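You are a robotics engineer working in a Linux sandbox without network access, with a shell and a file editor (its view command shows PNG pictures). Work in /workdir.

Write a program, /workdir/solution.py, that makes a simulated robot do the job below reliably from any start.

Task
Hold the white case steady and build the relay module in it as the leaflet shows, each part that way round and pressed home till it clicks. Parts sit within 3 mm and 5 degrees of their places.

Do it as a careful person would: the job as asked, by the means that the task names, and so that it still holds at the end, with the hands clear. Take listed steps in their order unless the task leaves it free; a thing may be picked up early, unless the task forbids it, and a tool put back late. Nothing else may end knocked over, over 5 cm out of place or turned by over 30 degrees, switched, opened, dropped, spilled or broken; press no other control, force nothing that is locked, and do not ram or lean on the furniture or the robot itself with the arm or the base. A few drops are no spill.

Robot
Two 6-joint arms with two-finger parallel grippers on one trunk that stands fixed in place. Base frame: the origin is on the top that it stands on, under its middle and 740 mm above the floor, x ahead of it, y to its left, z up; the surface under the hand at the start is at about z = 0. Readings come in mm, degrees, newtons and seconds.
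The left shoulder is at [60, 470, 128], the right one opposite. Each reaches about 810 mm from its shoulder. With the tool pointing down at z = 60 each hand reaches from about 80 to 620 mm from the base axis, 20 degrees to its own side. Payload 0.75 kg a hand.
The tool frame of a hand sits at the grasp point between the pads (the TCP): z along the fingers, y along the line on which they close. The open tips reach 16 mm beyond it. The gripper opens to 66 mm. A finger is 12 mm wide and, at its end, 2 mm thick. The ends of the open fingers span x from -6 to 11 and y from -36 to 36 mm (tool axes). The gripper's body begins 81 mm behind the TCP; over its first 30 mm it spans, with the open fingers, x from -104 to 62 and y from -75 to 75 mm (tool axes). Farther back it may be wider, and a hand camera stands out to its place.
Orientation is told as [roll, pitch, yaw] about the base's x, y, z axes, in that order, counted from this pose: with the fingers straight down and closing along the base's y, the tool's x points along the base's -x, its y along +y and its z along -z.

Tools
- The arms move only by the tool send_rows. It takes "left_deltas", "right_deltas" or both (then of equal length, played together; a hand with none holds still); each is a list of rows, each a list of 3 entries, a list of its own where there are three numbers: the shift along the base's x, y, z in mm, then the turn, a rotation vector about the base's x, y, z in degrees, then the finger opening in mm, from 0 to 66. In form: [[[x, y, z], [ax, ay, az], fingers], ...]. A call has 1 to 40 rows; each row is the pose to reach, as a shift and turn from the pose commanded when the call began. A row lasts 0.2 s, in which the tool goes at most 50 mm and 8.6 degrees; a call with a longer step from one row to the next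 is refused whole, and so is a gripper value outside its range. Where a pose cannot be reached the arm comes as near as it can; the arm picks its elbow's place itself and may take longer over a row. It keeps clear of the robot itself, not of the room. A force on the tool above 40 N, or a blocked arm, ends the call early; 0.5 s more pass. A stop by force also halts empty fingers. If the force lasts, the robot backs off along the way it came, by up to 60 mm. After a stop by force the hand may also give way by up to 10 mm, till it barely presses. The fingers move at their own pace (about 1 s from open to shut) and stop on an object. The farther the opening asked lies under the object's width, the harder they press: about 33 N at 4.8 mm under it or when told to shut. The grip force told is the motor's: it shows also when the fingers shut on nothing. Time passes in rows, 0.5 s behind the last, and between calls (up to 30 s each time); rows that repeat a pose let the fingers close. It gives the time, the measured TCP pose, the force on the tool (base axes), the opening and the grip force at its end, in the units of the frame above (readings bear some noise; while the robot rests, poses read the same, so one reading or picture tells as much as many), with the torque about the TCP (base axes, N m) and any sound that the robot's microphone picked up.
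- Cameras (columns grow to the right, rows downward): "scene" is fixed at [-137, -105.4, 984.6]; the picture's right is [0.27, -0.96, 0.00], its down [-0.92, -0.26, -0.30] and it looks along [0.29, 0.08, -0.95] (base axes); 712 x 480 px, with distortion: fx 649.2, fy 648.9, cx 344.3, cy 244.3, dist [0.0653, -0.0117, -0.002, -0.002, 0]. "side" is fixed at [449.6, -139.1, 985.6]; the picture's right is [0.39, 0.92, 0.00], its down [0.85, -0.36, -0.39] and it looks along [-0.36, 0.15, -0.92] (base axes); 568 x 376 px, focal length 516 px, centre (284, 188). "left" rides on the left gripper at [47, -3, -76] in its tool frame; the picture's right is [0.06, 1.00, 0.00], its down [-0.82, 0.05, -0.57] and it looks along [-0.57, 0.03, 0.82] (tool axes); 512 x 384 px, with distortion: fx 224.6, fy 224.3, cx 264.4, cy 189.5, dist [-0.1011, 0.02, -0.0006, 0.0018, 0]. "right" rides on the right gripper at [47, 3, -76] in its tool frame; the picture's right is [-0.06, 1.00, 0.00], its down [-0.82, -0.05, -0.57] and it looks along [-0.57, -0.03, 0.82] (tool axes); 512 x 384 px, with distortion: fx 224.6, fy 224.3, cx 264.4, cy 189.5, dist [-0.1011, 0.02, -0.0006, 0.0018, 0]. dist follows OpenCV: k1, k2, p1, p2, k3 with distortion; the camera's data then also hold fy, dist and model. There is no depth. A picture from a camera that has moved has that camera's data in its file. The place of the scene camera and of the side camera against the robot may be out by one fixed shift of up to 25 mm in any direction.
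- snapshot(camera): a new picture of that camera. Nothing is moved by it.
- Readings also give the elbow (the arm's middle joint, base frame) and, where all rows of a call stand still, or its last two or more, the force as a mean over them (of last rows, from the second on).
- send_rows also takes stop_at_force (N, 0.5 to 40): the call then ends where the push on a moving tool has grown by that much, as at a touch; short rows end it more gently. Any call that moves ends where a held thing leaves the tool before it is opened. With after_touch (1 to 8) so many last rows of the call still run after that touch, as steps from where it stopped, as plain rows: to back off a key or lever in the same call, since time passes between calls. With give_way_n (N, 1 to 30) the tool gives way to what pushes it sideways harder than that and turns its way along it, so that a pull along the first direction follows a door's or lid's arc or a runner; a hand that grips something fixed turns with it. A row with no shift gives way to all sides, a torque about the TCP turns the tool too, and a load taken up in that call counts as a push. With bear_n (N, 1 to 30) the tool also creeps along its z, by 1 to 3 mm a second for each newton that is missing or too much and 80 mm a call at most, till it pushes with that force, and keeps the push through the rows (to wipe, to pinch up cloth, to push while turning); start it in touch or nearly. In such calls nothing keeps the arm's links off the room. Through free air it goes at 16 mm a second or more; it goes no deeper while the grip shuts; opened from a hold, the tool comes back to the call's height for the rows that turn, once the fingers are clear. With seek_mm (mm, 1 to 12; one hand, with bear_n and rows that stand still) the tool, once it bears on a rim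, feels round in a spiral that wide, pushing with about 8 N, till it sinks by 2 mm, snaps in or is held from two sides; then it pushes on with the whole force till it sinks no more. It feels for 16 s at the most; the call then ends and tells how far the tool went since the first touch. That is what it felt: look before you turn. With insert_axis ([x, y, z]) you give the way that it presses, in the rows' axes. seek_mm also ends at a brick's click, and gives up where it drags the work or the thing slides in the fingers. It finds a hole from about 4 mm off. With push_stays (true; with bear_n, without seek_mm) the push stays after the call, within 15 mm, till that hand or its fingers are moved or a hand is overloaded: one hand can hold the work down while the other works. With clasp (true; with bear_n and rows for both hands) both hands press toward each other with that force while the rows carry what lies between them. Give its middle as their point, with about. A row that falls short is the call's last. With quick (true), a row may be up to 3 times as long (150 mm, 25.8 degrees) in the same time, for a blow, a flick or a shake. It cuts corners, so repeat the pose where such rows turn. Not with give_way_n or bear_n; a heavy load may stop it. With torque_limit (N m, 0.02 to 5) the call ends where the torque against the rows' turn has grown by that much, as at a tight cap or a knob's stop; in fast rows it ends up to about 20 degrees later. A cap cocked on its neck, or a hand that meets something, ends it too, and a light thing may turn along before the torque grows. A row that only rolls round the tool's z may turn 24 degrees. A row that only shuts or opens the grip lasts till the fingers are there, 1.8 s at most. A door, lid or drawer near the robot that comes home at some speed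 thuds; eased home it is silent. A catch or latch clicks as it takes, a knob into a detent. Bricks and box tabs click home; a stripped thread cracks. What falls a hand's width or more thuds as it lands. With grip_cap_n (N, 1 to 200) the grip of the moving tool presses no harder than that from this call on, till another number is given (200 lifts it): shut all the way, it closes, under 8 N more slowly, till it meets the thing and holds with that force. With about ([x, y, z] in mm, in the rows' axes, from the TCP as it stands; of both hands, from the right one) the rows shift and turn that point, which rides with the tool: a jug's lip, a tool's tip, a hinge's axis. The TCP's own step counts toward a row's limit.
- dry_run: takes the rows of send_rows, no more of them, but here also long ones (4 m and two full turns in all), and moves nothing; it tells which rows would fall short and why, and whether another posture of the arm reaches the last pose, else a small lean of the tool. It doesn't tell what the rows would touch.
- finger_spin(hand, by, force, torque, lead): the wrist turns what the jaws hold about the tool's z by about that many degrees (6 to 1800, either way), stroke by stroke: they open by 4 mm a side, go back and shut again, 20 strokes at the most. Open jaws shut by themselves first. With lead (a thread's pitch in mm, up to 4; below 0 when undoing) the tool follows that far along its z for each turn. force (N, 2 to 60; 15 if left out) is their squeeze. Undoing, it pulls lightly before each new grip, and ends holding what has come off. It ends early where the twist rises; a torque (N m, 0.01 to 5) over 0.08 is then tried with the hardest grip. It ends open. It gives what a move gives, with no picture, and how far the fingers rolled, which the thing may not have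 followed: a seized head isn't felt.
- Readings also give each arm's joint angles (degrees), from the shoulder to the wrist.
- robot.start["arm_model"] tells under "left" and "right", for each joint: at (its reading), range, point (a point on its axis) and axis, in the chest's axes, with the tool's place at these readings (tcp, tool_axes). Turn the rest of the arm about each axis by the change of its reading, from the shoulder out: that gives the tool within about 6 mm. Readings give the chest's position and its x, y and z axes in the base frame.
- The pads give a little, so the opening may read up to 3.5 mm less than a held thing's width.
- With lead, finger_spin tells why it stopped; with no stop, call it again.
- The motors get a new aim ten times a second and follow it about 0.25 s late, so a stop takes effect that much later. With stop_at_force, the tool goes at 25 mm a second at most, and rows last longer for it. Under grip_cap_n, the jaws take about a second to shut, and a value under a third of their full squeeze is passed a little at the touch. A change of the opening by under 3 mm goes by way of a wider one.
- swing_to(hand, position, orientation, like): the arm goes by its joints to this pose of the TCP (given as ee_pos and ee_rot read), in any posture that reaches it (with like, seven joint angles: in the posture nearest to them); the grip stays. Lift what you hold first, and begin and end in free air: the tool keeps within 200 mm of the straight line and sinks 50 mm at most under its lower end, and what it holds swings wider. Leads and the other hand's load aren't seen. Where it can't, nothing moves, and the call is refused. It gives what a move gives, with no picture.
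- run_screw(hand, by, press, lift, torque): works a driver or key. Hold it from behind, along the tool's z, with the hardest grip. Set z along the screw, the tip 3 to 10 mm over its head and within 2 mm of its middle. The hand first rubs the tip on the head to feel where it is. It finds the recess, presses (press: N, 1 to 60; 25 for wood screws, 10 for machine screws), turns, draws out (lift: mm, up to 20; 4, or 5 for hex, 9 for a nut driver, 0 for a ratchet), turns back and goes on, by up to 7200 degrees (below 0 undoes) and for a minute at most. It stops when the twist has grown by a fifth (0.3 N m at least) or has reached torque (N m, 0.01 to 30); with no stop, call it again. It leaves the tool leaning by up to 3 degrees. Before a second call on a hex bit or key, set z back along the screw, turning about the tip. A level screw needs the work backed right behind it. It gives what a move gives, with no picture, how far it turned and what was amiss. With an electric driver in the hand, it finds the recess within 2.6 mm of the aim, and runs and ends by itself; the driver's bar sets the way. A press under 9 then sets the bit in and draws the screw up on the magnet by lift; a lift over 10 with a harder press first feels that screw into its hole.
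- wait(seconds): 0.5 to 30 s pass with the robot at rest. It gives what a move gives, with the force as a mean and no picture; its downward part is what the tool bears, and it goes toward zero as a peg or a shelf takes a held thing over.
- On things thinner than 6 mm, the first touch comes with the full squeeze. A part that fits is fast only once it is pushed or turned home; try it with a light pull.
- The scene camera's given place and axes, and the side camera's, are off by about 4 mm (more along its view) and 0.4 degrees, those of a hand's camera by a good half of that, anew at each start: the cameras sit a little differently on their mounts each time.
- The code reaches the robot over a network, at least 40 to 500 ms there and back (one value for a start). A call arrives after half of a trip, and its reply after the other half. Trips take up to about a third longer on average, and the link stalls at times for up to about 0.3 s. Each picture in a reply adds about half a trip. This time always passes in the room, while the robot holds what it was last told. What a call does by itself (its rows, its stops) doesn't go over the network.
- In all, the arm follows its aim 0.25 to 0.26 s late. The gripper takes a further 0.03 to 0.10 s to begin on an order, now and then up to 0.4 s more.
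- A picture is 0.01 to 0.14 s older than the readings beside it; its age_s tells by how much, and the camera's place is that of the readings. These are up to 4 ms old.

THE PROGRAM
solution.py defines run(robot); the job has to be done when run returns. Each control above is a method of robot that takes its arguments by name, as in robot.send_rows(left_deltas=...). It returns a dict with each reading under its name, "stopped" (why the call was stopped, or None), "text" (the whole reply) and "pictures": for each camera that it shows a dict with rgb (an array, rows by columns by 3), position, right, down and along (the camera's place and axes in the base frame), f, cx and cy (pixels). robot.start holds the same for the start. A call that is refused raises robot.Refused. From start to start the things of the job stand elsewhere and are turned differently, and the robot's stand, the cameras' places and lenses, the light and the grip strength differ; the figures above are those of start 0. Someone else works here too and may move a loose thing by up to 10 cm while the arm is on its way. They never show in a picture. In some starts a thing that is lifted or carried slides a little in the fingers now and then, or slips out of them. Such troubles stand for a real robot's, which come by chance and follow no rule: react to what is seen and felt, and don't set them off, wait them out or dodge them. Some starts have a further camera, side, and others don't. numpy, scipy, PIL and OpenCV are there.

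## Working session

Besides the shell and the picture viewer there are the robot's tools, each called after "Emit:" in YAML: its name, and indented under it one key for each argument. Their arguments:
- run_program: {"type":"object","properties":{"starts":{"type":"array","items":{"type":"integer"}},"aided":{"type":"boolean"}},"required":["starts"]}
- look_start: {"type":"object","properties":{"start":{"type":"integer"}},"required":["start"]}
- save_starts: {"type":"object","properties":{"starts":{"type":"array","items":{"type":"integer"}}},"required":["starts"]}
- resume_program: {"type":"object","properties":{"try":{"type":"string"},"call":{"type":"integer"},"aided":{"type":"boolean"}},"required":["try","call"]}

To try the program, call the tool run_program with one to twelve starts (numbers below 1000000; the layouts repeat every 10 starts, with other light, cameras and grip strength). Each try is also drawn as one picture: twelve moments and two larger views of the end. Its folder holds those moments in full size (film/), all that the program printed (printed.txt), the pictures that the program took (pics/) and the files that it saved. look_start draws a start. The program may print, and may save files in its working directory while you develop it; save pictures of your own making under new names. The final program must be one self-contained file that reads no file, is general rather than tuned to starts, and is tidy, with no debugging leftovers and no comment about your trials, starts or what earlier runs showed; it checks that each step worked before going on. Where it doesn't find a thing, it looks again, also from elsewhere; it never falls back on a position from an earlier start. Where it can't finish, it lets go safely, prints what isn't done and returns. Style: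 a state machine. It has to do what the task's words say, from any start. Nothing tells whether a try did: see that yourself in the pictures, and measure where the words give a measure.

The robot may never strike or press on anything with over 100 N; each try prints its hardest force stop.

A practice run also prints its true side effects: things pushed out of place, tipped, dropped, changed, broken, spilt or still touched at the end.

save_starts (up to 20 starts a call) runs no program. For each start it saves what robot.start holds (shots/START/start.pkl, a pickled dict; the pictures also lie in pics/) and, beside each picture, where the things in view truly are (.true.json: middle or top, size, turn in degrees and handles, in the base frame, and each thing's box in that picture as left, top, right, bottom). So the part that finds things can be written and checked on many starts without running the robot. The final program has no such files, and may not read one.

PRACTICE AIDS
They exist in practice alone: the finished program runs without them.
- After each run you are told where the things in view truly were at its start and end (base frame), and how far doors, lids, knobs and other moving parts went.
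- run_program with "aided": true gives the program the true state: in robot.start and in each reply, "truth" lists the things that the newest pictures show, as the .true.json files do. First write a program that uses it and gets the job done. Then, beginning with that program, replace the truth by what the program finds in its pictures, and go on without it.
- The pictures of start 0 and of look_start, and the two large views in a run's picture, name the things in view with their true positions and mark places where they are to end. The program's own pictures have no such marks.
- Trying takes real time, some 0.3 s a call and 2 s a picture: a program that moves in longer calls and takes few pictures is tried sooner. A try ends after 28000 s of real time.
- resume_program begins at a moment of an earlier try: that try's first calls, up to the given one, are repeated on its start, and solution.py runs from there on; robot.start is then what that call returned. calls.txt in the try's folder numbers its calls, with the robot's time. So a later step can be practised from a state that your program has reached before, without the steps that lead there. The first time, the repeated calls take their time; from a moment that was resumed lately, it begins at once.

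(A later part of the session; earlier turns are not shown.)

```bash
cd /workdir; cat src/g_things.py src/g_world.py
```

```text
# ----------------------------------------------------------------------------
# The things of the job, and the leaflet's steps. A thing's x is the case's long
# axis, away from the red corner; its y points to the back; z is up.
# ----------------------------------------------------------------------------

DOWN, TO_BACK, TO_FRONT = np.array([0.0, 0, -1]), np.array([0.0, 1, 0]), np.array([0.0, -1, 0])
BOARD_Z = 8.0
SOCKET_Z = BOARD_Z + 4.4
HOOD_Z = BOARD_Z + 1.6
PLUG_Z = BOARD_Z + 7.5
REST_HEIGHT = {'board': 12.0}

TRAY_PLACES = {'orange relay 1': (-71.2, 30), 'blue relay 1': (-23.2, 30), 'blue relay 2': (24.8, 30),
               'orange relay 2': (72.8, 30), 'radio': (-75, -30), 'converter': (-31, -30),
               'fuse': (7, -30), 'display': (67, -30)}


@dataclass
class Grip:
    """Where the fingers take a thing, in its frame."""
    width: float
    opening: float       # before and after the hold
    middle: tuple        # x and y of the pads
    tips_z: float
    yaws: tuple          # directions in which the hand may face
    pitches: tuple       # leans of the hand, the best first

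    def grasps(self):
        """Every grasp, with a small cost for being less handy."""
        return [(grasp_pose(self, yaw, pitch), 0.03 * rank) for yaw in self.yaws for rank, pitch in enumerate(self.pitches)]

    def is_met_by(self, gap):
        return abs(gap - self.width + 1) < 3.5


@dataclass
class Step:
    """One part's way home, in the case's frame."""
    name: str
    kind: str
    hand: str
    home: np.ndarray
    axis: np.ndarray
    depth: float         # from meeting the rim to home

    @property
    def is_sideways(self):
        return self.axis is not DOWN

    @property
    def hides_case(self):
        return self.kind in ('board', 'hood')

    def short_of_home(self, gap):
        return shift(*-self.axis * gap) @ self.home


LEANS = (0, -6, -12, -18, -24, -30, -36, 8, 16, 24)
GRIPS = {
    'left ear': Grip(24, 44, (-94, 0), 5.0, (0, 180), (-45, -50, -40, -54, -34, -28, -22, -15, 15, 22, 28, 34)),
    'right ear': Grip(24, 44, (94, 0), 5.0, (180, 0), (-45, -50, -40, -54, -34, -28, -22, -15, 15, 22, 28, 34)),
    'board': Grip(14, 30, (5.6, 0), 14.0, (90, -90), LEANS + (30,)),
    'hood': Grip(56, 66, (0, 0), 26.0, (0, 180), LEANS + (30,)),
    'orange': Grip(29, 43, (0, 0), 17.0, (0, 180), LEANS),
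    'blue': Grip(29, 43, (0, 0), 17.0, (0, 180), LEANS),
    'converter': Grip(32, 46, (0, 0), 15.0, (0, 180), LEANS),
    'radio': Grip(32, 46, (0, 0), 17.0, (0, 180), LEANS),
    'fuse': Grip(22, 36, (0, 0), 15.0, (0, 180), LEANS),
    'display': Grip(38, 52, (0, 0), 9.5, (0, 180), LEANS),
    'plug': Grip(22, 36, (0, -5), 4.0, (90, -90), LEANS),
}
BRACE = Grip(0, 0, (0, 0), 4.0, tuple(range(-180, 180, 30)), (-44, -34, -24, 24, 34, -14, 14))
SHUT_FINGERS = np.concatenate([np.linspace([x0, side, 16], [x1, 31 * side, -52], 70)
                               for x0, x1 in ((8.4, 21), (-1.8, -15)) for side in (-1, 1)])
STEPS = (
    [Step('board', 'board', 'left', shift(z=BOARD_Z), DOWN, 14 - BOARD_Z)]
    + [Step(name, name.split()[0], 'right', shift(x, 0, SOCKET_Z), DOWN, 5.5)
       for name, x in (('orange relay 1', -63), ('blue relay 1', -46), ('blue relay 2', -29),
                       ('orange relay 2', -12), ('converter', 27), ('fuse', 63), ('radio', 46))]
    + [Step('hood', 'hood', 'left', shift(z=HOOD_Z), DOWN, 36),
       Step('display', 'display', 'right', shift(36, 0, HOOD_Z + 41), DOWN, 7)]
    + [Step(f'front plug {k + 1}', 'plug', 'right', upright(x, -47.3, PLUG_Z, 0), TO_BACK, 8)
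       for k, x in enumerate((-36, 36))]
    + [Step(f'back plug {k + 1}', 'plug', 'right', upright(x, 47.3, PLUG_Z, 180), TO_FRONT, 8)
       for k, x in enumerate((-36, 36))])

BULKS = {
    'case': [(-80, 80, -46, 46, 0, 14), (-102, 102, -12, 12, 0, 14)],
    'board': [(-76.5, 76.5, -42.5, 42.5, 0, 1.6), (-72.5, 71, -18, 18, 0, 10.1), (-1.4, 12.6, -20, 20, 0, 31.7)]
    + [(x - 13, x + 13, y - 7, y + 7, 0, 20.4) for x in (-36, 36) for y in (-35.5, 35.5)],
    'rails': [(-50, 50, -48, 48, 0, 12)],
}


def grasp_pose(grip, yaw, pitch):
    """The tool's pose in the thing's frame."""
    tool = pointing((0, 0, 0), yaw, pitch)
    pad, corners = apply(tool, [3.0, 0, 10]), apply(tool, [[-1.8, 0, 16], [8.4, 0, 16]])
    return shift(grip.middle[0] - pad[0], grip.middle[1] - pad[1], grip.tips_z - corners[:, 2].min()) @ tool


def brace_pose(step, aside, yaw, pitch):
    """The tool's pose in the case's frame, with the shut fingers against the wall that faces a push."""
    tool = pointing((0, 0, 0), yaw, pitch)
    skin = apply(tool, SHUT_FINGERS) - apply(tool, [3, 0, 14])
    skin[:, 2] += BRACE.tips_z - skin[:, 2].min()
    low = skin[skin[:, 2] < 14]
    touch = low[(low @ step.axis).argmin()]
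    spot = shift(*step.axis * 46) @ shift(step.home[0, 3] + aside, 0, touch[2])
    return spot @ shift(*apply(tool, SHUT_FINGERS[0]) * -1 + skin[0] - touch) @ tool


class Thing:
    """A thing lies by itself, sits in another, or is held by an arm: its host."""

    def __init__(self, name, kind, place=None, host=None):
        self.name, self.kind, self.shape = name, kind, SHAPES.get(kind)
        self.put(host, place)

    def put(self, host, place):
        self.host, self.place = host, place
        self.seen, self.site = {}, None

    def pose(self, arm=None):
        """Its pose; for an arm, as that arm's camera last saw it."""
        if isinstance(self.host, Thing):
            return self.host.pose(arm) @ self.place
        if self.host:
            return self.host.pose @ self.place
        return self.seen[arm].pose() if arm in self.seen else self.place

    def root(self):
        return self.host.root() if isinstance(self.host, Thing) else self

    def rest_height(self):
        return REST_HEIGHT.get(self.kind, 0.0)

    def bulk(self):
        if self.kind in BULKS:
            return [(np.array(b[::2], float), np.array(b[1::2], float)) for b in BULKS[self.kind]]
        return [(self.shape.low, self.shape.high)]

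    def boxes(self):
        if self.kind == 'leaflet':
            sheet = self.pose() @ shift(0, -96, 0) @ turn(x=62)
            return [(sheet, np.array([-210.0, 0, -120]), np.array([210.0, 300, 0]))]
        return [(self.pose(), low, high) for low, high in self.bulk()]

    def balls(self):
        """Balls that fill it, in its host's frame."""
        found = []
        for low, high in self.bulk():
            radius = np.clip((high - low).min() / 2, 5, 12)
            inset = np.minimum(0.75 * radius, (high - low) / 2)
            ticks = [np.linspace(a, b, int(np.ceil((b - a) / 28)) + 1) for a, b in zip(low + inset, high - inset)]
            found += [[*centre, radius] for centre in itertools.product(*ticks)]
        return placed(self.place, np.array(found))
# ----------------------------------------------------------------------------
# The chart: things stand upright on the table and stay put, so their sightings
# tell both where they are and how far the joints and the fixed cameras are off.
# ----------------------------------------------------------------------------

JOINT_DOUBT = [1.5, 1.0, 1.0, 1.5, 2.2, 2.5]
CAMERA_DOUBT = [4, 4, 4, 0.4, 0.4, 0.4]
SOURCES = ('left', 'right', 'scene', 'side')
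DOUBTS = np.r_[JOINT_DOUBT, JOINT_DOUBT, CAMERA_DOUBT, CAMERA_DOUBT, 14, 14, 14]


class Sighting:
    """The pose of a thing in one view."""

    def __init__(self, view, in_camera):
        self.eye, self.in_camera = view.eye, in_camera
        self.rates = np.stack([step_between(self.pose(), self.eye.pose(0.1 * nudge) @ in_camera) / 0.1
                               for nudge in np.eye(len(self.eye.unknowns))], axis=1)

    def pose(self):
        return self.eye.pose() @ self.in_camera


class Eye:
    """Where a camera was when it took a picture, by the chart as it stands."""

    def __init__(self, chart, source, given, arm=None):
        self.chart, self.source, self.given, self.arm = chart, source, given, arm
        self.reading = arm.reading if arm else None
        first = 6 * SOURCES.index(source)
        self.unknowns = list(range(first, first + 6)) + ([] if arm else [24, 25, 26])

    def pose(self, nudge=0.0):
        errors = self.chart.errors[self.unknowns] + nudge
        if self.arm:
            return tcp_at(self.source, self.reading + errors) @ self.arm.mount
        return shift(*errors[6:]) @ self.given @ from_twist(errors[:6])


@dataclass
class Site:
    """One stay of a thing on the table."""
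    pose: np.ndarray
    size: float
    sightings: list


class Chart:
    def __init__(self, arms):
        self.arms, self.errors, self.sites = arms, np.zeros(len(DOUBTS)), []

    def confirm(self, thing, sighting):
        """Takes in a sighting that agrees with a thing's site, instead of older ones from much the same posture."""
        eye, site, cost = sighting.eye, thing.site, self.improve()
        errors, poses, older = self.errors.copy(), [other.pose.copy() for other in self.sites], site.sightings
        site.sightings = [sighting] + older
        self.improve()
        agrees = self.improve() < cost + 30
        if agrees:
            site.sightings = [sighting] + [old for old in older if old.eye.source != eye.source
                                           or (eye.arm and np.abs(old.eye.reading - eye.reading).max() > 15)]
        else:
            self.errors, site.sightings = errors, older
            for other, pose in zip(self.sites, poses):
                other.pose[:] = pose
        self.improve()
        return agrees

    def add(self, thing, sighting):
        """Takes in any sighting; where it does not agree, the thing gets a new site."""
        if thing.site is None or not self.confirm(thing, sighting):
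            pose = sighting.pose()
            thing.put(None, upright(*pose[:2, 3], thing.rest_height(), yaw_of(pose)))
            thing.site = Site(thing.place, norm(thing.shape.high - thing.shape.low), [sighting])
            self.sites.append(thing.site)
            self.improve()

    def equations(self, site, sighting):
        """A sighting's misfit, and its change with the errors and with the site, all in units of doubt."""
        eye, seen = sighting.eye, sighting.pose()
        ray = seen[:3, 3] - eye.pose()[:3, 3]
        smallness = norm(ray) / site.size
        along = np.outer(unit(ray), unit(ray))
        weight = np.diag([0, 0, 0, 1 / (0.8 + smallness), 1 / (0.8 + smallness), 1 / (0.8 + 0.2 * smallness)])
        weight[:3, :3] = (np.eye(3) - along) / 2.5 + along / (2.5 + 0.005 * smallness * norm(ray))
        return weight @ step_between(site.pose, seen), weight @ sighting.rates, -weight[:, [0, 1, 5]]

    def improve(self):
        """One step of least squares; gives the misfit that is left."""
        count = len(DOUBTS) + 3 * len(self.sites)
        rows, sides = [np.eye(len(DOUBTS), count) / DOUBTS[:, None]], [-self.errors / DOUBTS]
        for k, site in enumerate(self.sites):
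            for sighting in site.sightings:
                misfit, by_errors, by_site = self.equations(site, sighting)
                rows.append(np.zeros((6, count)))
                rows[-1][:, sighting.eye.unknowns] = by_errors
                rows[-1][:, len(DOUBTS) + 3 * k:len(DOUBTS) + 3 * k + 3] = by_site
                sides.append(-misfit)
        rows, sides = np.concatenate(rows), np.concatenate(sides)
        change = np.linalg.lstsq(rows, sides, rcond=None)[0]
        self.errors += change[:len(DOUBTS)]
        for site, (x, y, yaw) in zip(self.sites, change[len(DOUBTS):].reshape(-1, 3)):
            site.pose[:] = stepped(site.pose, np.array([x, y, 0, 0, 0, yaw]))
        for k, hand in enumerate(HANDS):
            self.arms[hand].offsets = self.errors[6 * k:6 * k + 6].copy()
        return norm(rows @ change - sides) ** 2
```

```bash
cd /workdir; cat src/h_job.py src/i_plan.py
```

```text
# ----------------------------------------------------------------------------
# The bench: what is where, how the arms get about, and how things are found.
# ----------------------------------------------------------------------------

OTHER = {'left': 'right', 'right': 'left'}
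REST_POSES = {'left': pointing((230, 290, 230), -45), 'right': pointing((230, -290, 230), 45)}
LOOKOUT_HEIGHT = 150.0
SCAN = [(x, y) for x in (190, 60, -60, 300) for y in (0, -150, 170, -300, 310)]
TABLE = (150, 0), (260, 420)
WIDE = ([4, 4, 6, 2.5, 2.5, 2], 22)
NEAR = ([3, 3, 3, 1.5, 1.5, 1.5], 14)
STEADY = ([1.5, 1.5, 1.5, 0.2, 0.2, 0.5], 9)
CLOSE = ([1.2, 1.2, 1.2, 0.7, 0.7, 0.7], 7)
JUST_TAKEN = ([0.6, 0.3, 0.8, 0.3, 0.6, 0.3], 6)
HELD_STILL = ([0.15, 0.1, 0.15, 0.1, 0.2, 0.1], 4)
HELD_LOOSE = ([3, 0.2, 5, 0.3, 6, 0.3], 22)
ALL_YAWS = np.arange(0, 360, 12.0)
GOOD_FIT, GOOD_FIND = 0.5, 0.42


class Missing(Trouble):
    """A thing is not where it should be."""

    def __init__(self, thing):
        super().__init__(f'the {thing.name} is not where it was')
        self.thing = thing


class Moved(Trouble):
    """A thing was found near where it should be."""

    def __init__(self, thing):
        super().__init__(f'the {thing.name} has moved')
        self.thing = thing


def above(pose, height):
    return shift(z=height) @ pose


class Bench:
    def __init__(self, robot):
        self.link = Link(robot)
        self.arms = self.link.arms
        self.chart = Chart(self.arms)
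        self.things = {kind: Thing(kind, kind) for kind in ('tray', 'case', 'board', 'hood', 'leaflet', 'rails')}
        self.case, self.tray = self.things['case'], self.things['tray']
        for name, (x, y) in TRAY_PLACES.items():
            self.things[name] = Thing(name, name.split()[0], shift(x, y, 5), self.tray)
        self.plugs = [Thing(f'plug {k + 1}', 'plug') for k in range(4)]
        self.things.update({plug.name: plug for plug in self.plugs})
        self.hold = self.berth = None

    @property
    def holder(self):
        return self.hold and self.arms[self.hold.hand]

    def lost(self):
        return [thing for thing in self.things.values() if thing.place is None and thing.kind not in ('leaflet', 'rails')]

    def known(self):
        return [thing for thing in self.things.values() if thing.root().place is not None]

    def load(self, arm):
        return next((thing for thing in self.things.values() if thing.host is arm), None)

    def group(self, thing):
        """The shapes of a thing and of all that sits in it, with their places in its frame."""
        return [(thing.shape, np.eye(4))] + [(part.shape, part.place) for part in self.things.values() if part.host is thing]

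    # -- getting about ---------------------------------------------------------

    def tool_balls(self, arm, opening=None):
        load = self.load(arm)
        balls = hand_balls(max(arm.gap, opening or 0))
        return np.r_[balls, load.balls()] if load else balls

    def boxes(self, without=()):
        return [box for thing in self.known() if thing not in without and not isinstance(thing.host, Arm)
                for box in thing.boxes()]

    def room(self, arm, opening=None):
        other = self.arms[OTHER[arm.hand]]
        return Room(arm.hand, self.tool_balls(arm, opening), self.boxes(),
                    arm_balls(other.hand, other.joints, self.tool_balls(other)))

    def go(self, arm, pose, opening=None):
        """Takes the hand to a pose in free air."""
        goal = reachable(arm.hand, pose)
        path = None if goal is None else self.room(arm, opening).route(arm.joints, goal)
        if path is None:
            raise Trouble(f'no free way for the {arm.hand} arm')
        arm.travel(path, opening)

    def rest(self, arm):
        if norm(step_between(arm.pose, REST_POSES[arm.hand])) > 30:
            self.go(arm, REST_POSES[arm.hand], None if self.load(arm) else OPEN)

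    def lookout(self, arm, point, height=LOOKOUT_HEIGHT):
        """A roomy pose, near the arm's posture, from which its camera sees a point on the table."""
        room, best = self.room(arm, OPEN), (-np.inf, None)
        for yaw, pitch in itertools.product(range(-180, 180, 20), (10, -10, -25)):
            pose = pointing((*point, 10), yaw, pitch) @ shift(15, 0, -height)
            joints = reachable(arm.hand, pose)
            if joints is not None and joints[4] > 20:
                gap = room.clearance(joints)[0]
                score = min(gap, 50) - 0.1 * abs(joints[5]) - 0.03 * norm(joints - arm.joints) + 0.3 * pitch
                best = max(best, (score if gap > 20 else -np.inf, pose), key=lambda pair: pair[0])
        return best[1]

    # -- looking ---------------------------------------------------------------

    def snapshot(self, camera):
        return View(self.link.call('snapshot', camera=camera)['pictures'][camera])

    def overviews(self):
        """A new view from each fixed camera."""
        views = {camera: self.snapshot(camera) for camera in self.link.fixed_cameras}
        for camera, view in views.items():
            view.eye = Eye(self.chart, camera, view.given)
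        return list(views.values())

    def look(self, arm):
        view = self.snapshot(arm.hand)
        view.eye = Eye(self.chart, arm.hand, view.given, arm)
        view.fingers = [(shape, inverse(arm.mount)) for shape in finger_shapes(arm.gap)]
        return view

    def calibrate(self, arm):
        """Finds how the hand's camera sits against the open fingers."""
        view = self.snapshot(arm.hand)
        arm.given_mount = inverse(arm.read_pose) @ view.given
        tips, roots = finger_shapes(arm.gap)
        guess = inverse(arm.given_mount)
        found = fit(view, [(tips, np.eye(4))], guess, [2, 2, 3, 0.25, 0.25, 0.25], [(roots, guess)],
                    pivot=arm.given_mount, reach=14)
        arm.mount = inverse(found.pose) if found.support > 0.7 else arm.given_mount
        return found.support > 0.7

    def measure(self, view, thing, level, guess=None):
        """Fits a thing near where it is expected."""
        camera, arm, (doubt, reach) = inverse(view.pose), view.eye.arm, level
        others = [(other.shape, camera @ other.pose(arm)) for other in self.known()
                  if thing not in (other, other.host) and other.shape and other.kind != 'leaflet']
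        guess = camera @ (thing.pose(arm) if guess is None else guess)
        pivot = inverse(thing.place) @ PAD if isinstance(thing.host, Arm) else None
        found = fit(view, self.group(thing), guess, doubt, others, pivot, camera[:3, 2], reach)
        if reach > 10 and pivot is None:
            found = fit(view, self.group(thing), found.pose, CLOSE[0], others, up=camera[:3, 2], reach=CLOSE[1])
        found.seen = view.pose @ found.pose
        return found

    def colours(self, view):
        if view.colours is None:
            loads = [(load.shape, inverse(view.pose) @ load.pose()) for load in map(self.load, self.arms.values()) if load]
            balls = [arm_balls(arm.hand, arm.joints, hand_balls(arm.gap))
                     for arm in self.arms.values() if arm is not view.eye.arm]
            view.colours = Colours(view, loads, np.concatenate([POST_BALLS, *balls]))
        return view.colours

    def rate(self, view, thing, guess):
        """Fits a thing near a guess, and tells how well edges and colours bear that out."""
        found = self.measure(view, thing, WIDE, guess)
        pattern = pattern_of(self.group(thing), inverse(found.pose)[:3, 3], -thing.rest_height(), 400)
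        found.quality = min(found.support, 1.2) * self.colours(view).scores(pattern, found.pose)[0]
        return found

    def is_taken(self, thing, pose):
        """Whether another thing is known to lie there."""
        centre = np.r_[apply(pose, thing.shape.middle), 0.0]
        boxes = [box for other in self.known() if other.root() is not thing and other.kind != 'rails'
                 and not isinstance(other.host, Arm) for box in other.boxes()]
        return box_gaps(centre[None], boxes)[0] < 6

    def search(self, view, thing, middle, reach, yaws=ALL_YAWS, count=3):
        """The likeliest places of a thing that lies on the table, the best first."""
        guesses = candidates(self.colours(view), self.group(thing), shift(z=thing.rest_height()), middle, reach, yaws, count)
        guesses = [(score, pose) for score, pose in guesses if not self.is_taken(thing, pose)]
        found = [self.rate(view, thing, pose) for score, pose in guesses if score > max(0.5, guesses[0][0] - 0.15)]
        return sorted(found, key=lambda one: -one.quality)

    def note(self, view, thing, found, charted=True):
        """Takes a fit for true."""
        arm = view.eye.arm
        if isinstance(thing.host, Arm):
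            thing.place = arm.mount @ found.pose
        elif thing.host:
            thing.place = inverse(thing.host.pose(arm)) @ view.pose @ found.pose
        else:
            sighting = Sighting(view, found.pose)
            if charted:
                self.chart.add(thing, sighting)
            if arm:
                thing.seen[arm] = sighting

    def track(self, view, thing, level):
        """Follows a thing that should be very near where it was last seen."""
        found = self.measure(view, thing, level)
        if found.support < GOOD_FIT and level is not WIDE:
            found = self.measure(view, thing, WIDE)
        if found.support < GOOD_FIT:
            raise Missing(thing)
        self.note(view, thing, found, charted=False)

    def watch(self, view, part, level=HELD_STILL):
        """Follows a held part, which can only slide and tip between the pads; tells whether it did."""
        found, slid = self.measure(view, part, level), False
        if found.support < 0.55:
            loose = self.measure(view, part, HELD_LOOSE)
            slid = loose.support > max(found.support + 0.2, GOOD_FIT)
            found = loose if slid else found
        if slid or level is not HELD_STILL:
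            self.note(view, part, found)
        return slid

    def spot(self, view, thing):
        """Finds a thing again that should lie about where it was."""
        found = [self.rate(view, thing, thing.pose())]
        if found[0].quality < 0.62:
            found += self.search(view, thing, thing.pose()[:2, 3], 40, yaw_of(thing.pose()) + np.arange(-24, 25, 8), 2)
        best = max(found, key=lambda one: one.quality)
        if best.quality < GOOD_FIND:
            raise Missing(thing)
        self.note(view, thing, best)

    def look_round(self, things, point):
        """Looks round a point with the nearer free hand, for things of one kind."""
        for hand in sorted(HANDS, key=lambda hand: norm(shoulder(hand)[:2] - point)):
            arm = self.arms[hand]
            pose = None if arm is self.holder or self.load(arm) else self.lookout(arm, point)
            if pose is not None:
                self.go(arm, pose, OPEN)
                view, things = self.look(arm), list(things)
                for found in self.search(view, things[0], point, 130, count=2 + len(things)):
                    if things and found.quality > GOOD_FIND and not self.is_taken(things[0], found.seen):
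                        self.note(view, things.pop(0), found)
                return

    def find(self, things, views):
        """Finds things of one kind by a hand's camera: where the fixed cameras suggest, else all over the table."""
        hints = [(found, view) for view in views for found in self.search(view, things[0], *TABLE, count=3 + 2 * len(things))]
        hints = sorted((hint for hint in hints if hint[0].quality > 0.25), key=lambda hint: -hint[0].quality)
        tried = []
        for point in [found.seen[:2, 3] for found, _ in hints] + [np.array(point, float) for point in SCAN]:
            left = [thing for thing in things if thing.place is None]
            if left and all(norm(point - other) > 35 for other in tried + [t.place[:2, 3] for t in things if t not in left]):
                tried.append(point)
                self.look_round(left, point)
        for thing, view in itertools.product(things, views):
            if thing.place is None:
                raise Trouble(f'the {thing.name} is nowhere to be seen')
            for found in [found for found, source in hints if source is view]:
                error = step_between(thing.pose(), view.pose @ found.pose)
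                if found.quality > GOOD_FIND and norm(error[:2]) < 20 + norm(thing.shape.high) / 2 and norm(error[3:]) < 15:
                    self.chart.confirm(thing, Sighting(view, found.pose))
                    break

    def find_leaflet(self, views):
        leaflet = self.things['leaflet']
        found = [(found, view) for view in views
                 for found in self.search(view, leaflet, (450, 0), (170, 220), np.arange(-132, -47, 6.0))]
        best, view = max(found, key=lambda pair: pair[0].quality, default=(None, None))
        if best and best.quality > GOOD_FIND:
            self.note(view, leaflet, best)
        return leaflet.place is not None
# ----------------------------------------------------------------------------
# Planning: the grasps and holds that leave both arms most room.
# ----------------------------------------------------------------------------

STANDOFF = 50.0
ROOMY, ENOUGH = 16.0, 5.0
CASE_SHIFTS = [(0, 0)] + [(r * np.cos(a), r * np.sin(a)) for r in (22, 40) for a in np.radians([0, -30, 30, -60, 60, -90, 90, 180])]
CASE_TURNS = (0, -10, 10, -19, 19)
SPARE_SPOTS = [(x, y) for x in (90, 140, 40, 190, 290) for y in (-130, -180, -230, -280, 130, 180, 230)]


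def viewpoint(grasp):
    """Where the hand first looks at what it is going to grasp."""
    return above(grasp @ shift(z=-45), 18)


def way_in(grasp):
    return [grasp, above(grasp, STANDOFF), viewpoint(grasp)]


@dataclass
class Option:
    """One way for a hand to take a part or to hold the case."""
    score: float
    hand: str
    grip: Grip
    grasp: np.ndarray
    thing: Thing
    balls: np.ndarray    # the room that the arm takes meanwhile


@dataclass
class Plan:
    score: float = 0.0
    take: Option = None
    hold: Option = None


def best_first(options):
    return sorted(options, key=lambda option: -option.score)


def paired(takes, holds):
    """The take and the hold that leave most room, also between the two arms."""
    best, takes = Plan(), best_first(takes)
    for hold in best_first(holds):
        for take in itertools.takewhile(lambda take: take.score * hold.score / ROOMY > best.score, takes):
            gap = min(ball_gaps(take.balls, hold.balls).min(), ROOMY)
            best = best_first([best, Plan(take.score * hold.score * gap / ROOMY ** 2, take, hold)])[0]
    return best


@contextmanager
def supposing(thing, place):
    """Lets a thing lie elsewhere, in thought."""
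    real = thing.host, thing.place
    thing.host, thing.place = None, place
    try:
        yield
    finally:
        thing.host, thing.place = real


class Planner(Bench):
    def weigh(self, hand, grip, thing, choices, shared=None):
        """Scores choices of (grasp, cost, poses that it needs) by their least gap; fingers need less than the rest."""
        room = Room(hand, HAND_BALLS, self.boxes([thing]), np.zeros((0, 4)))
        finger = np.r_[TIP_BALLS, ROOT_BALLS]
        fingers = np.r_[both_fingers(finger, grip.width), both_fingers(finger, grip.opening)]
        weights = np.where(fingers[:, 2] > -20, 8, 3)
        options = []
        for grasp, cost, poses in choices:
            postures = list(itertools.takewhile(lambda joints: joints is not None, (reachable(hand, pose) for pose in poses)))
            if len(postures) < len(poses):
                continue
            postures, balls = np.array(postures), placed(np.array(poses), fingers)
            gaps = np.minimum(box_gaps(balls, room.boxes), ball_gaps(balls, room.balls) - 3) * weights
            slack = min(np.abs(postures[:, 4]).min() - 8, np.minimum(postures - JOINT_LOW, JOINT_HIGH - postures).min() - 3)
            ease = min(gaps.min(), 2.5 * slack, ROOMY)
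            ease = ease > 0 and min(ease, room.clearance(postures).min())
            if ease > 0:
                taken = arm_balls(hand, postures[:shared], hand_balls(grip.opening)).reshape(-1, 4)
                options.append(Option(ease * (1 - cost), hand, grip, grasp, thing, taken))
        return best_first(options)

    def takes(self, step, part=None):
        """Ways to bring a part home; a plug is fetched before the other hand comes in."""
        grip, case = GRIPS[step.kind], self.case.pose()
        before = case @ step.short_of_home(step.depth + 8)
        in_hand = part is not None and isinstance(part.host, Arm)
        choices = [(grasp, cost, [case @ step.home @ grasp, before @ grasp, above(before @ grasp, 35)]
                    + (way_in(part.pose() @ grasp) if part and not in_hand else []))
                   for grasp, cost in ([(inverse(part.place), 0)] if in_hand else grip.grasps())]
        return self.weigh(step.hand, grip, part, choices, 3 if step.is_sideways else None)

    def ear_holds(self, hand, *places):
        grip = GRIPS[hand + ' ear']
        choices = [(grasp, cost / 3, [pose for place in places for pose in way_in(place @ grasp)]) for grasp, cost in grip.grasps()]
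        return self.weigh(hand, grip, self.case, choices, 1)

    def braces(self, step):
        """Ways to take a plug's push at the far wall: in line with it, or beside the plug that sits there."""
        choices = []
        for aside in (0,) if step.axis is TO_BACK else (-18, 18, -25, 25):
            for yaw, (rank, pitch) in itertools.product(BRACE.yaws, enumerate(BRACE.pitches)):
                brace = brace_pose(step, aside, yaw, pitch)
                pose = self.case.pose() @ brace
                choices.append((brace, 0.02 * rank + 0.01 * abs(aside), [pose, pose @ shift(z=-20), viewpoint(pose)]))
        return self.weigh(OTHER[step.hand], BRACE, self.case, choices, 1)

    def holds(self, step):
        return self.braces(step) if step.is_sideways else self.ear_holds(OTHER[step.hand], self.case.pose())

    def best_plan(self, step, parts):
        """The best plan for a step; the present hold is kept where it will do."""
        takes = [take for part in parts for take in self.takes(step, part)]
        if self.hold and self.hold.hand != step.hand and not step.is_sideways:
            plan = paired(takes, [self.hold])
            if plan.score > 0.6 * self.hold.score:
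                return plan
        return paired(takes, self.holds(step)) if takes else Plan()

    def is_clear(self, thing, margin):
        """Whether a thing, with what sits in it, keeps a margin from all else."""
        own = [other for other in self.known() if other.root() is thing]
        balls = np.concatenate([placed(other.pose() @ inverse(other.place), other.balls()) for other in own])
        fixed = np.r_[POST_BALLS, BASE_BALLS]
        return min(box_gaps(balls, BASE_PLATES + self.boxes(own)).min(), ball_gaps(balls, fixed).min()) > margin

    def roomier_place(self, step, score):
        """A place for the case near its first one where a step has more room, and a hold to slide it there."""
        here, best = self.case.pose(), (1.5 * score, None, None)
        places = [stepped(self.berth, np.array([x, y, 0, 0, 0, yaw])) for x, y in CASE_SHIFTS for yaw in CASE_TURNS]
        for place in sorted(places, key=lambda place: norm(step_between(here, place) * [1, 1, 1, 1, 1, 1.8])):
            with supposing(self.case, place):
                takes = self.takes(step) if self.is_clear(self.case, 10) else []
                score = paired(takes, self.holds(step)).score if takes and takes[0].score > best[0] else 0
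            holds = score > best[0] and best_first(self.ear_holds('left', here, place) + self.ear_holds('right', here, place))
            if holds:
                best = score, place, holds[0]
            if best[0] > 2 * ENOUGH:
                break
        return best[1:]

    def handier_place(self, step, part, score):
        """A place on the table from which a part is easier to bring home, and a way to lay it there."""
        grip, holds, here, best = GRIPS[step.kind], self.holds(step), part.pose(), (1.5 * score, None, None)
        picks = best_first(option for hand in HANDS for option in self.weigh(
            hand, grip, part, [(grasp, cost, way_in(here @ grasp)) for grasp, cost in grip.grasps()]))
        for spot in sorted(SPARE_SPOTS, key=lambda spot: norm(here[:2, 3] - spot)):
            for yaw in range(0, 360, 45):
                place = upright(*spot, 0, yaw_of(here) + yaw)
                with supposing(part, place):
                    score = paired(self.takes(step, part), holds).score if self.is_clear(part, 25) else 0
                for pick in picks[:6] if score > best[0] else []:
                    if pick.score > best[0] and self.weigh(pick.hand, grip, part, [(pick.grasp, 0, way_in(place @ pick.grasp))]):
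                        best = min(score, pick.score), place, pick
            if best[0] > 0.7 * min([pick.score for pick in picks[:1]], default=0):
                break
        return best[1:]
```

```bash
cd /workdir; cat src/j_work.py src/k_job.py
```

```text
# ----------------------------------------------------------------------------
# The handwork: taking hold, lining up, pressing home and letting go.
# ----------------------------------------------------------------------------


def squared(place, planned):
    """A place in the hand, as the pads correct it: centred between them, and flat on both."""
    x, _, z, _, pitch, _ = to_twist(inverse(PAD) @ place @ inverse(planned) @ PAD)
    return PAD @ shift(x, 0, z) @ turn(y=pitch) @ inverse(PAD) @ planned


class Worker(Planner):
    def sight(self, arm, thing, pose):
        """Goes to where the hand sees a thing that it is about to touch, and makes sure that it still lies there."""
        root, planned = thing.root(), thing.pose()
        self.go(arm, viewpoint(pose), OPEN)
        self.spot(self.look(arm), root)
        if norm(step_between(planned, thing.pose())) > 15:
            raise Moved(root)

    def grasp(self, option):
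        """Shuts the fingers on a thing, by sight."""
        arm, thing, grip, grasp = self.arms[option.hand], option.thing, option.grip, option.grasp
        self.sight(arm, thing, thing.pose() @ grasp)
        height = thing.shape.high[2] - grip.tips_z + 7
        arm.slide(above(thing.pose(arm) @ grasp, height), grip.opening)
        view = self.look(arm)
        self.track(view, thing.root(), NEAR)
        if thing.host:
            self.track(view, thing, STEADY)
        arm.settle(above(thing.pose(arm) @ grasp, height), 1.5, tries=2)
        arm.slide(above(thing.pose(arm) @ grasp, 1.0), speed=8)
        arm.settle(thing.pose(arm) @ grasp, 0.8, tries=3)
        arm.check(arm.grip(0))
        if not grip.is_met_by(arm.gap):
            self.let_go(arm, grip)
            raise Missing(thing)

    def let_go(self, arm, grip):
        arm.relax()
        arm.grip(grip.opening)
        arm.rise(STANDOFF)

    def hold_case(self, hold):
        self.grasp(hold)
        self.hold = hold

    def brace_case(self, step, brace):
        """Sets the shut fingers against the wall of the case."""
        arm, beside = self.arms[brace.hand], shift(*step.axis * 3) @ brace.grasp
        self.sight(arm, self.case, self.case.pose() @ beside)
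        arm.grip(0)
        arm.slide(self.case.pose(arm) @ beside @ shift(z=-20))
        self.track(self.look(arm), self.case, NEAR)
        arm.settle(self.case.pose(arm) @ beside @ shift(z=-20), 1.5, tries=2)
        arm.slide(self.case.pose(arm) @ beside, speed=5)
        arm.settle(self.case.pose(arm) @ beside, 1.0, tries=2)
        arm.slide(self.case.pose(arm) @ shift(*-step.axis) @ brace.grasp, speed=3, free=False)
        self.hold = brace

    def free_case(self):
        hold, self.hold = self.hold, None
        if hold and hold.grip is BRACE:
            arm = self.arms[hold.hand]
            arm.slide(arm.pose @ shift(z=-20), speed=8)
            arm.slide(viewpoint(arm.pose @ shift(z=20)))
        elif hold:
            self.let_go(self.arms[hold.hand], hold.grip)

    def slide_case(self, place):
        """Draws the held case over the table."""
        arm, grasp = self.arms[self.hold.hand], inverse(self.case.pose()) @ self.holder.pose
        goal = place @ grasp
        arm.slide(goal, speed=4, free=False)
        for _ in range(3):
            arm.aim_at(stepped(arm.aim, 0.7 * step_between(arm.pose, goal) * [1, 1, 0, 0, 0, 1]), speed=3, rest=1, free=False)
        reached = arm.pose @ inverse(grasp)
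        self.case.put(None, upright(*reached[:2, 3], 0, yaw_of(reached)))
        self.free_case()
        self.spot(self.look(arm), self.case)

    def pick(self, take):
        arm, part = self.arms[take.hand], take.thing
        self.grasp(take)
        part.put(arm, squared(inverse(arm.pose) @ part.pose(arm), inverse(take.grasp)))
        arm.slide(above(arm.pose, 12), speed=5)
        arm.rise(STANDOFF - 12)
        self.watch(self.look(arm), part, JUST_TAKEN)

    def lay(self, part, place):
        """Sets a held part down on the table."""
        arm = part.host
        self.go(arm, above(place @ inverse(part.place), STANDOFF))
        self.watch(self.look(arm), part)
        arm.slide(above(place @ inverse(part.place), 8))
        arm.settle(above(place @ inverse(part.place), 8), 1.5, tries=2)
        arm.slide(above(place @ inverse(part.place), -3), speed=3, free=False)
        part.put(None, place)
        self.let_go(arm, GRIPS[part.kind])

    def aligned(self, step, part, gap):
        """The tool's pose with the held part so far short of its home."""
        return self.case.pose(part.host) @ step.short_of_home(gap) @ inverse(part.place)

    def offset(self, step, part):
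        """Where the held part is from its home: along the way in, across it, and turned."""
        error = step_between(step.home, inverse(self.case.pose(part.host)) @ part.pose())
        along = error[:3] @ step.axis
        return -along, error[:3] - along * step.axis, error[3:]

    def push_axis(self, step):
        return self.case.pose(self.arms[step.hand])[:3, :3] @ step.axis

    def preview(self, step, grasp):
        """Sights the case with the empty hand, from where it will hold a part that hides it."""
        arm, before = self.arms[step.hand], step.short_of_home(step.depth + 3) @ grasp
        self.go(arm, above(self.case.pose() @ before, 40), OPEN)
        self.spot(self.look(arm), self.case)
        arm.slide(above(self.case.pose(arm) @ before, 12))
        self.track(self.look(arm), self.case, NEAR)

    def keep_in_sight(self, step, part):
        """Follows the held part, and the case as far as the part leaves it in sight."""
        view = self.look(part.host)
        self.watch(view, part)
        if not step.hides_case:
            return self.track(view, self.case, STEADY)
        found = self.measure(view, self.case, STEADY)
        if found.count > 60 and found.support > GOOD_FIT:
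            self.note(view, self.case, found, charted=False)

    def line_up(self, step, part):
        arm = part.host
        self.go(arm, above(self.aligned(step, part, step.depth + 8), 35))
        view = self.look(arm)
        self.watch(view, part)
        if not step.hides_case:
            self.spot(view, self.case)
        arm.slide(self.aligned(step, part, step.depth + 8), speed=10)
        for tolerance in (0.7, 0.7, 0.7, 0.9, 1.2, 1.6):
            self.keep_in_sight(step, part)
            gap, across, turned = self.offset(step, part)
            if gap < step.depth + 4.5 and norm(across) < tolerance and norm(turned) < 1.5 * tolerance:
                return
            arm.settle(self.aligned(step, part, step.depth + 3), 0.5, self.push_axis(step), tries=3)
        raise Trouble(f'the {part.name} would not line up')

    def press_down(self, step, part, has_clicked):
        """Presses a part that is lined up; where it sits on a rim, the hand feels round for the way in."""
        arm, axis = part.host, self.push_axis(step)
        arm.slide(self.aligned(step, part, 1.0), speed=3, free=False)
        for force in (7, 14, 22):
            if has_clicked() or (force > 7 and self.offset(step, part)[0] > step.depth - 2):
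                break
            arm.check(arm.aim_at(arm.aim_to_push(self.aligned(step, part, 0), force * axis), speed=4, rest=1, free=False))
        if not has_clicked():
            arm.play([arm.aim] * 3, free=False, bear_n=18, seek_mm=4, insert_axis=axis.tolist())

    def press_sideways(self, step, part, has_clicked):
        """Pushes a plug in while the other hand pushes back as hard."""
        arm, holder = part.host, self.holder
        goal, stand = self.aligned(step, part, 4.0), holder.pose
        line = unit((stand @ PAD - part.pose())[:3, 3] * [1, 1, 0])
        arm.slide(goal, speed=3, free=False)
        for force in (1.5, 3, 4.5, 6, 8, 10):
            if has_clicked() or max(norm((holder.pose - stand)[:3, 3]), norm((arm.pose - goal)[:3, 3])) > 9:
                break
            self.link.ramp({arm: arm.aim_to_push(goal, force * line), holder: holder.aim_to_push(stand, -force * line)})
        self.link.ramp({arm: arm.aim_for(arm.pose), holder: holder.aim_for(holder.pose)})

    def back_off(self, step, part):
        """Draws a part that has not gone home out again."""
        arm = part.host
        gap = self.offset(step, part)[0]
        if gap < step.depth + 8:
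            goal = shift(*self.push_axis(step) * (gap - step.depth - 8)) @ arm.pose
            arm.slide(goal, speed=4, free=False)
            arm.settle(goal, 2.0, tries=3)
# ----------------------------------------------------------------------------
# The job, as a state machine.
# ----------------------------------------------------------------------------

State = Enum('State', 'SURVEY FIND CHOOSE MAKE_ROOM RELAY HOLD PICK BRACE ALIGN PRESS RELEASE RECOVER FINISH END')
TRIES_A_STEP = 7


class Job(Worker):
    """Each state is a method that does its work, checks it, and returns the next state."""

    def __init__(self, robot):
        super().__init__(robot)
        self.state, self.done, self.plan = State.SURVEY, [], Plan()
        self.tries, self.trouble, self.rearranged = 0, None, 0

    def run(self):
        while self.state is not State.END:
            try:
                self.state = getattr(self, 'on_' + self.state.name.lower())()
            except Trouble as trouble:
                print(f'{self.state.name}: {trouble}')
                self.tries, self.trouble = self.tries + 1, trouble
                giving_up = self.state is State.FINISH and self.tries > TRIES_A_STEP + 3
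                self.state = State.END if giving_up else State.FINISH if self.tries > TRIES_A_STEP else State.RECOVER
        missing = [step.name for step in STEPS[len(self.done):]]
        print('Not done: ' + ', '.join(missing) if missing else 'The module is built.')

    @property
    def step(self):
        return STEPS[len(self.done)]

    @property
    def part(self):
        return self.plan.take.thing

    def has_clicked(self):
        return self.link.clicks > self.clicks_before

    def clear_hands(self):
        self.free_case()
        for arm in self.arms.values():
            self.rest(arm)

    def on_survey(self):
        for arm in self.arms.values():
            self.rest(arm)
            self.calibrate(arm)
        self.find_leaflet(self.overviews())
        return State.FIND

    def on_find(self):
        """Finds whatever has no known place."""
        self.clear_hands()
        views = self.overviews()
        for kind in dict.fromkeys(thing.kind for thing in self.lost()):
            self.find([thing for thing in self.lost() if thing.kind == kind], views)
        board, rails = self.things['board'], self.things['rails']
        if rails.place is None:
            rails.put(None, above(board.pose(), -board.rest_height()))
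        return State.CHOOSE

    def on_choose(self):
        if len(self.done) == len(STEPS):
            return State.FINISH
        if self.lost():
            return State.FIND
        if self.berth is None:
            self.berth = self.case.pose().copy()
        step, held = self.step, self.load(self.arms[self.step.hand])
        parts = [held] if held else [plug for plug in self.plugs if not plug.host] if step.is_sideways else [self.things[step.name]]
        self.plan = self.best_plan(step, parts)
        if self.plan.score < ENOUGH and self.rearranged < 3:
            self.rearranged += 1
            room = paired(self.takes(step), self.holds(step)).score
            if room < ENOUGH:
                self.target = self.roomier_place(step, room)
                if self.target[1]:
                    return State.MAKE_ROOM
            if not parts[0].host and room > 2 * self.plan.score:
                self.target = self.handier_place(step, parts[0], self.plan.score)
                if self.target[1]:
                    return State.RELAY
        if not self.plan.take:
            raise Trouble(f'there is no room to put the {step.name} in')
        return State.HOLD

    def on_make_room(self):
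        place, hold = self.target
        self.clear_hands()
        self.hold_case(hold)
        self.slide_case(place)
        return State.CHOOSE

    def on_relay(self):
        place, take = self.target
        self.clear_hands()
        self.pick(take)
        self.lay(take.thing, place)
        return State.CHOOSE

    def on_hold(self):
        step, hold = self.step, self.plan.hold
        if hold is not self.hold:
            self.free_case()
            self.rest(self.arms[hold.hand if step.is_sideways else step.hand])
            if not step.is_sideways:
                self.hold_case(hold)
        return State.PICK

    def on_pick(self):
        if not isinstance(self.part.host, Arm):
            if self.step.hides_case:
                self.preview(self.step, self.plan.take.grasp)
            self.pick(self.plan.take)
        self.clicks_before = self.link.clicks
        return State.BRACE if self.step.is_sideways else State.ALIGN

    def on_brace(self):
        self.rest(self.part.host)
        self.brace_case(self.step, self.plan.hold)
        return State.ALIGN

    def on_align(self):
        self.line_up(self.step, self.part)
        return State.PRESS

    def on_press(self):
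        step, part = self.step, self.part
        (self.press_sideways if step.is_sideways else self.press_down)(step, part, self.has_clicked)
        self.keep_in_sight(step, part)
        if not self.has_clicked() or self.offset(step, part)[0] > 4.5:
            self.back_off(step, part)
            raise Trouble(f'the {part.name} did not click home')
        return State.RELEASE

    def on_release(self):
        step, part, arm = self.step, self.part, self.part.host
        part.put(self.case, step.home)
        self.done.append(step.name)
        self.tries = self.rearranged = 0
        self.let_go(arm, GRIPS[step.kind])
        view = self.look(arm)
        self.track(view, self.case, NEAR)
        self.measure(view, part, CLOSE)
        return State.CHOOSE

    def on_recover(self):
        """Takes stock after a trouble: what is still held, and what has to be looked for."""
        for arm in self.arms.values():
            load = self.load(arm)
            if load and not GRIPS[load.kind].is_met_by(arm.gap):
                load.put(None, None)
            if arm is not self.holder:
                arm.relax()
                if not self.load(arm):
                    arm.grip(min(arm.gap + 14, OPEN))
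                arm.rise(min(STANDOFF, 130 - arm.pose[2, 3]))
        if self.hold and not self.hold.grip.is_met_by(self.holder.gap):
            self.free_case()
        thing = getattr(self.trouble, 'thing', None)
        if isinstance(self.trouble, Missing) and not isinstance(thing.host, Arm):
            thing.root().put(None, None)
        if thing is self.case and not self.hold:
            self.berth = None
        return State.CHOOSE

    def on_finish(self):
        self.clear_hands()
        return State.END


def run(robot):
    Job(robot).run()
```

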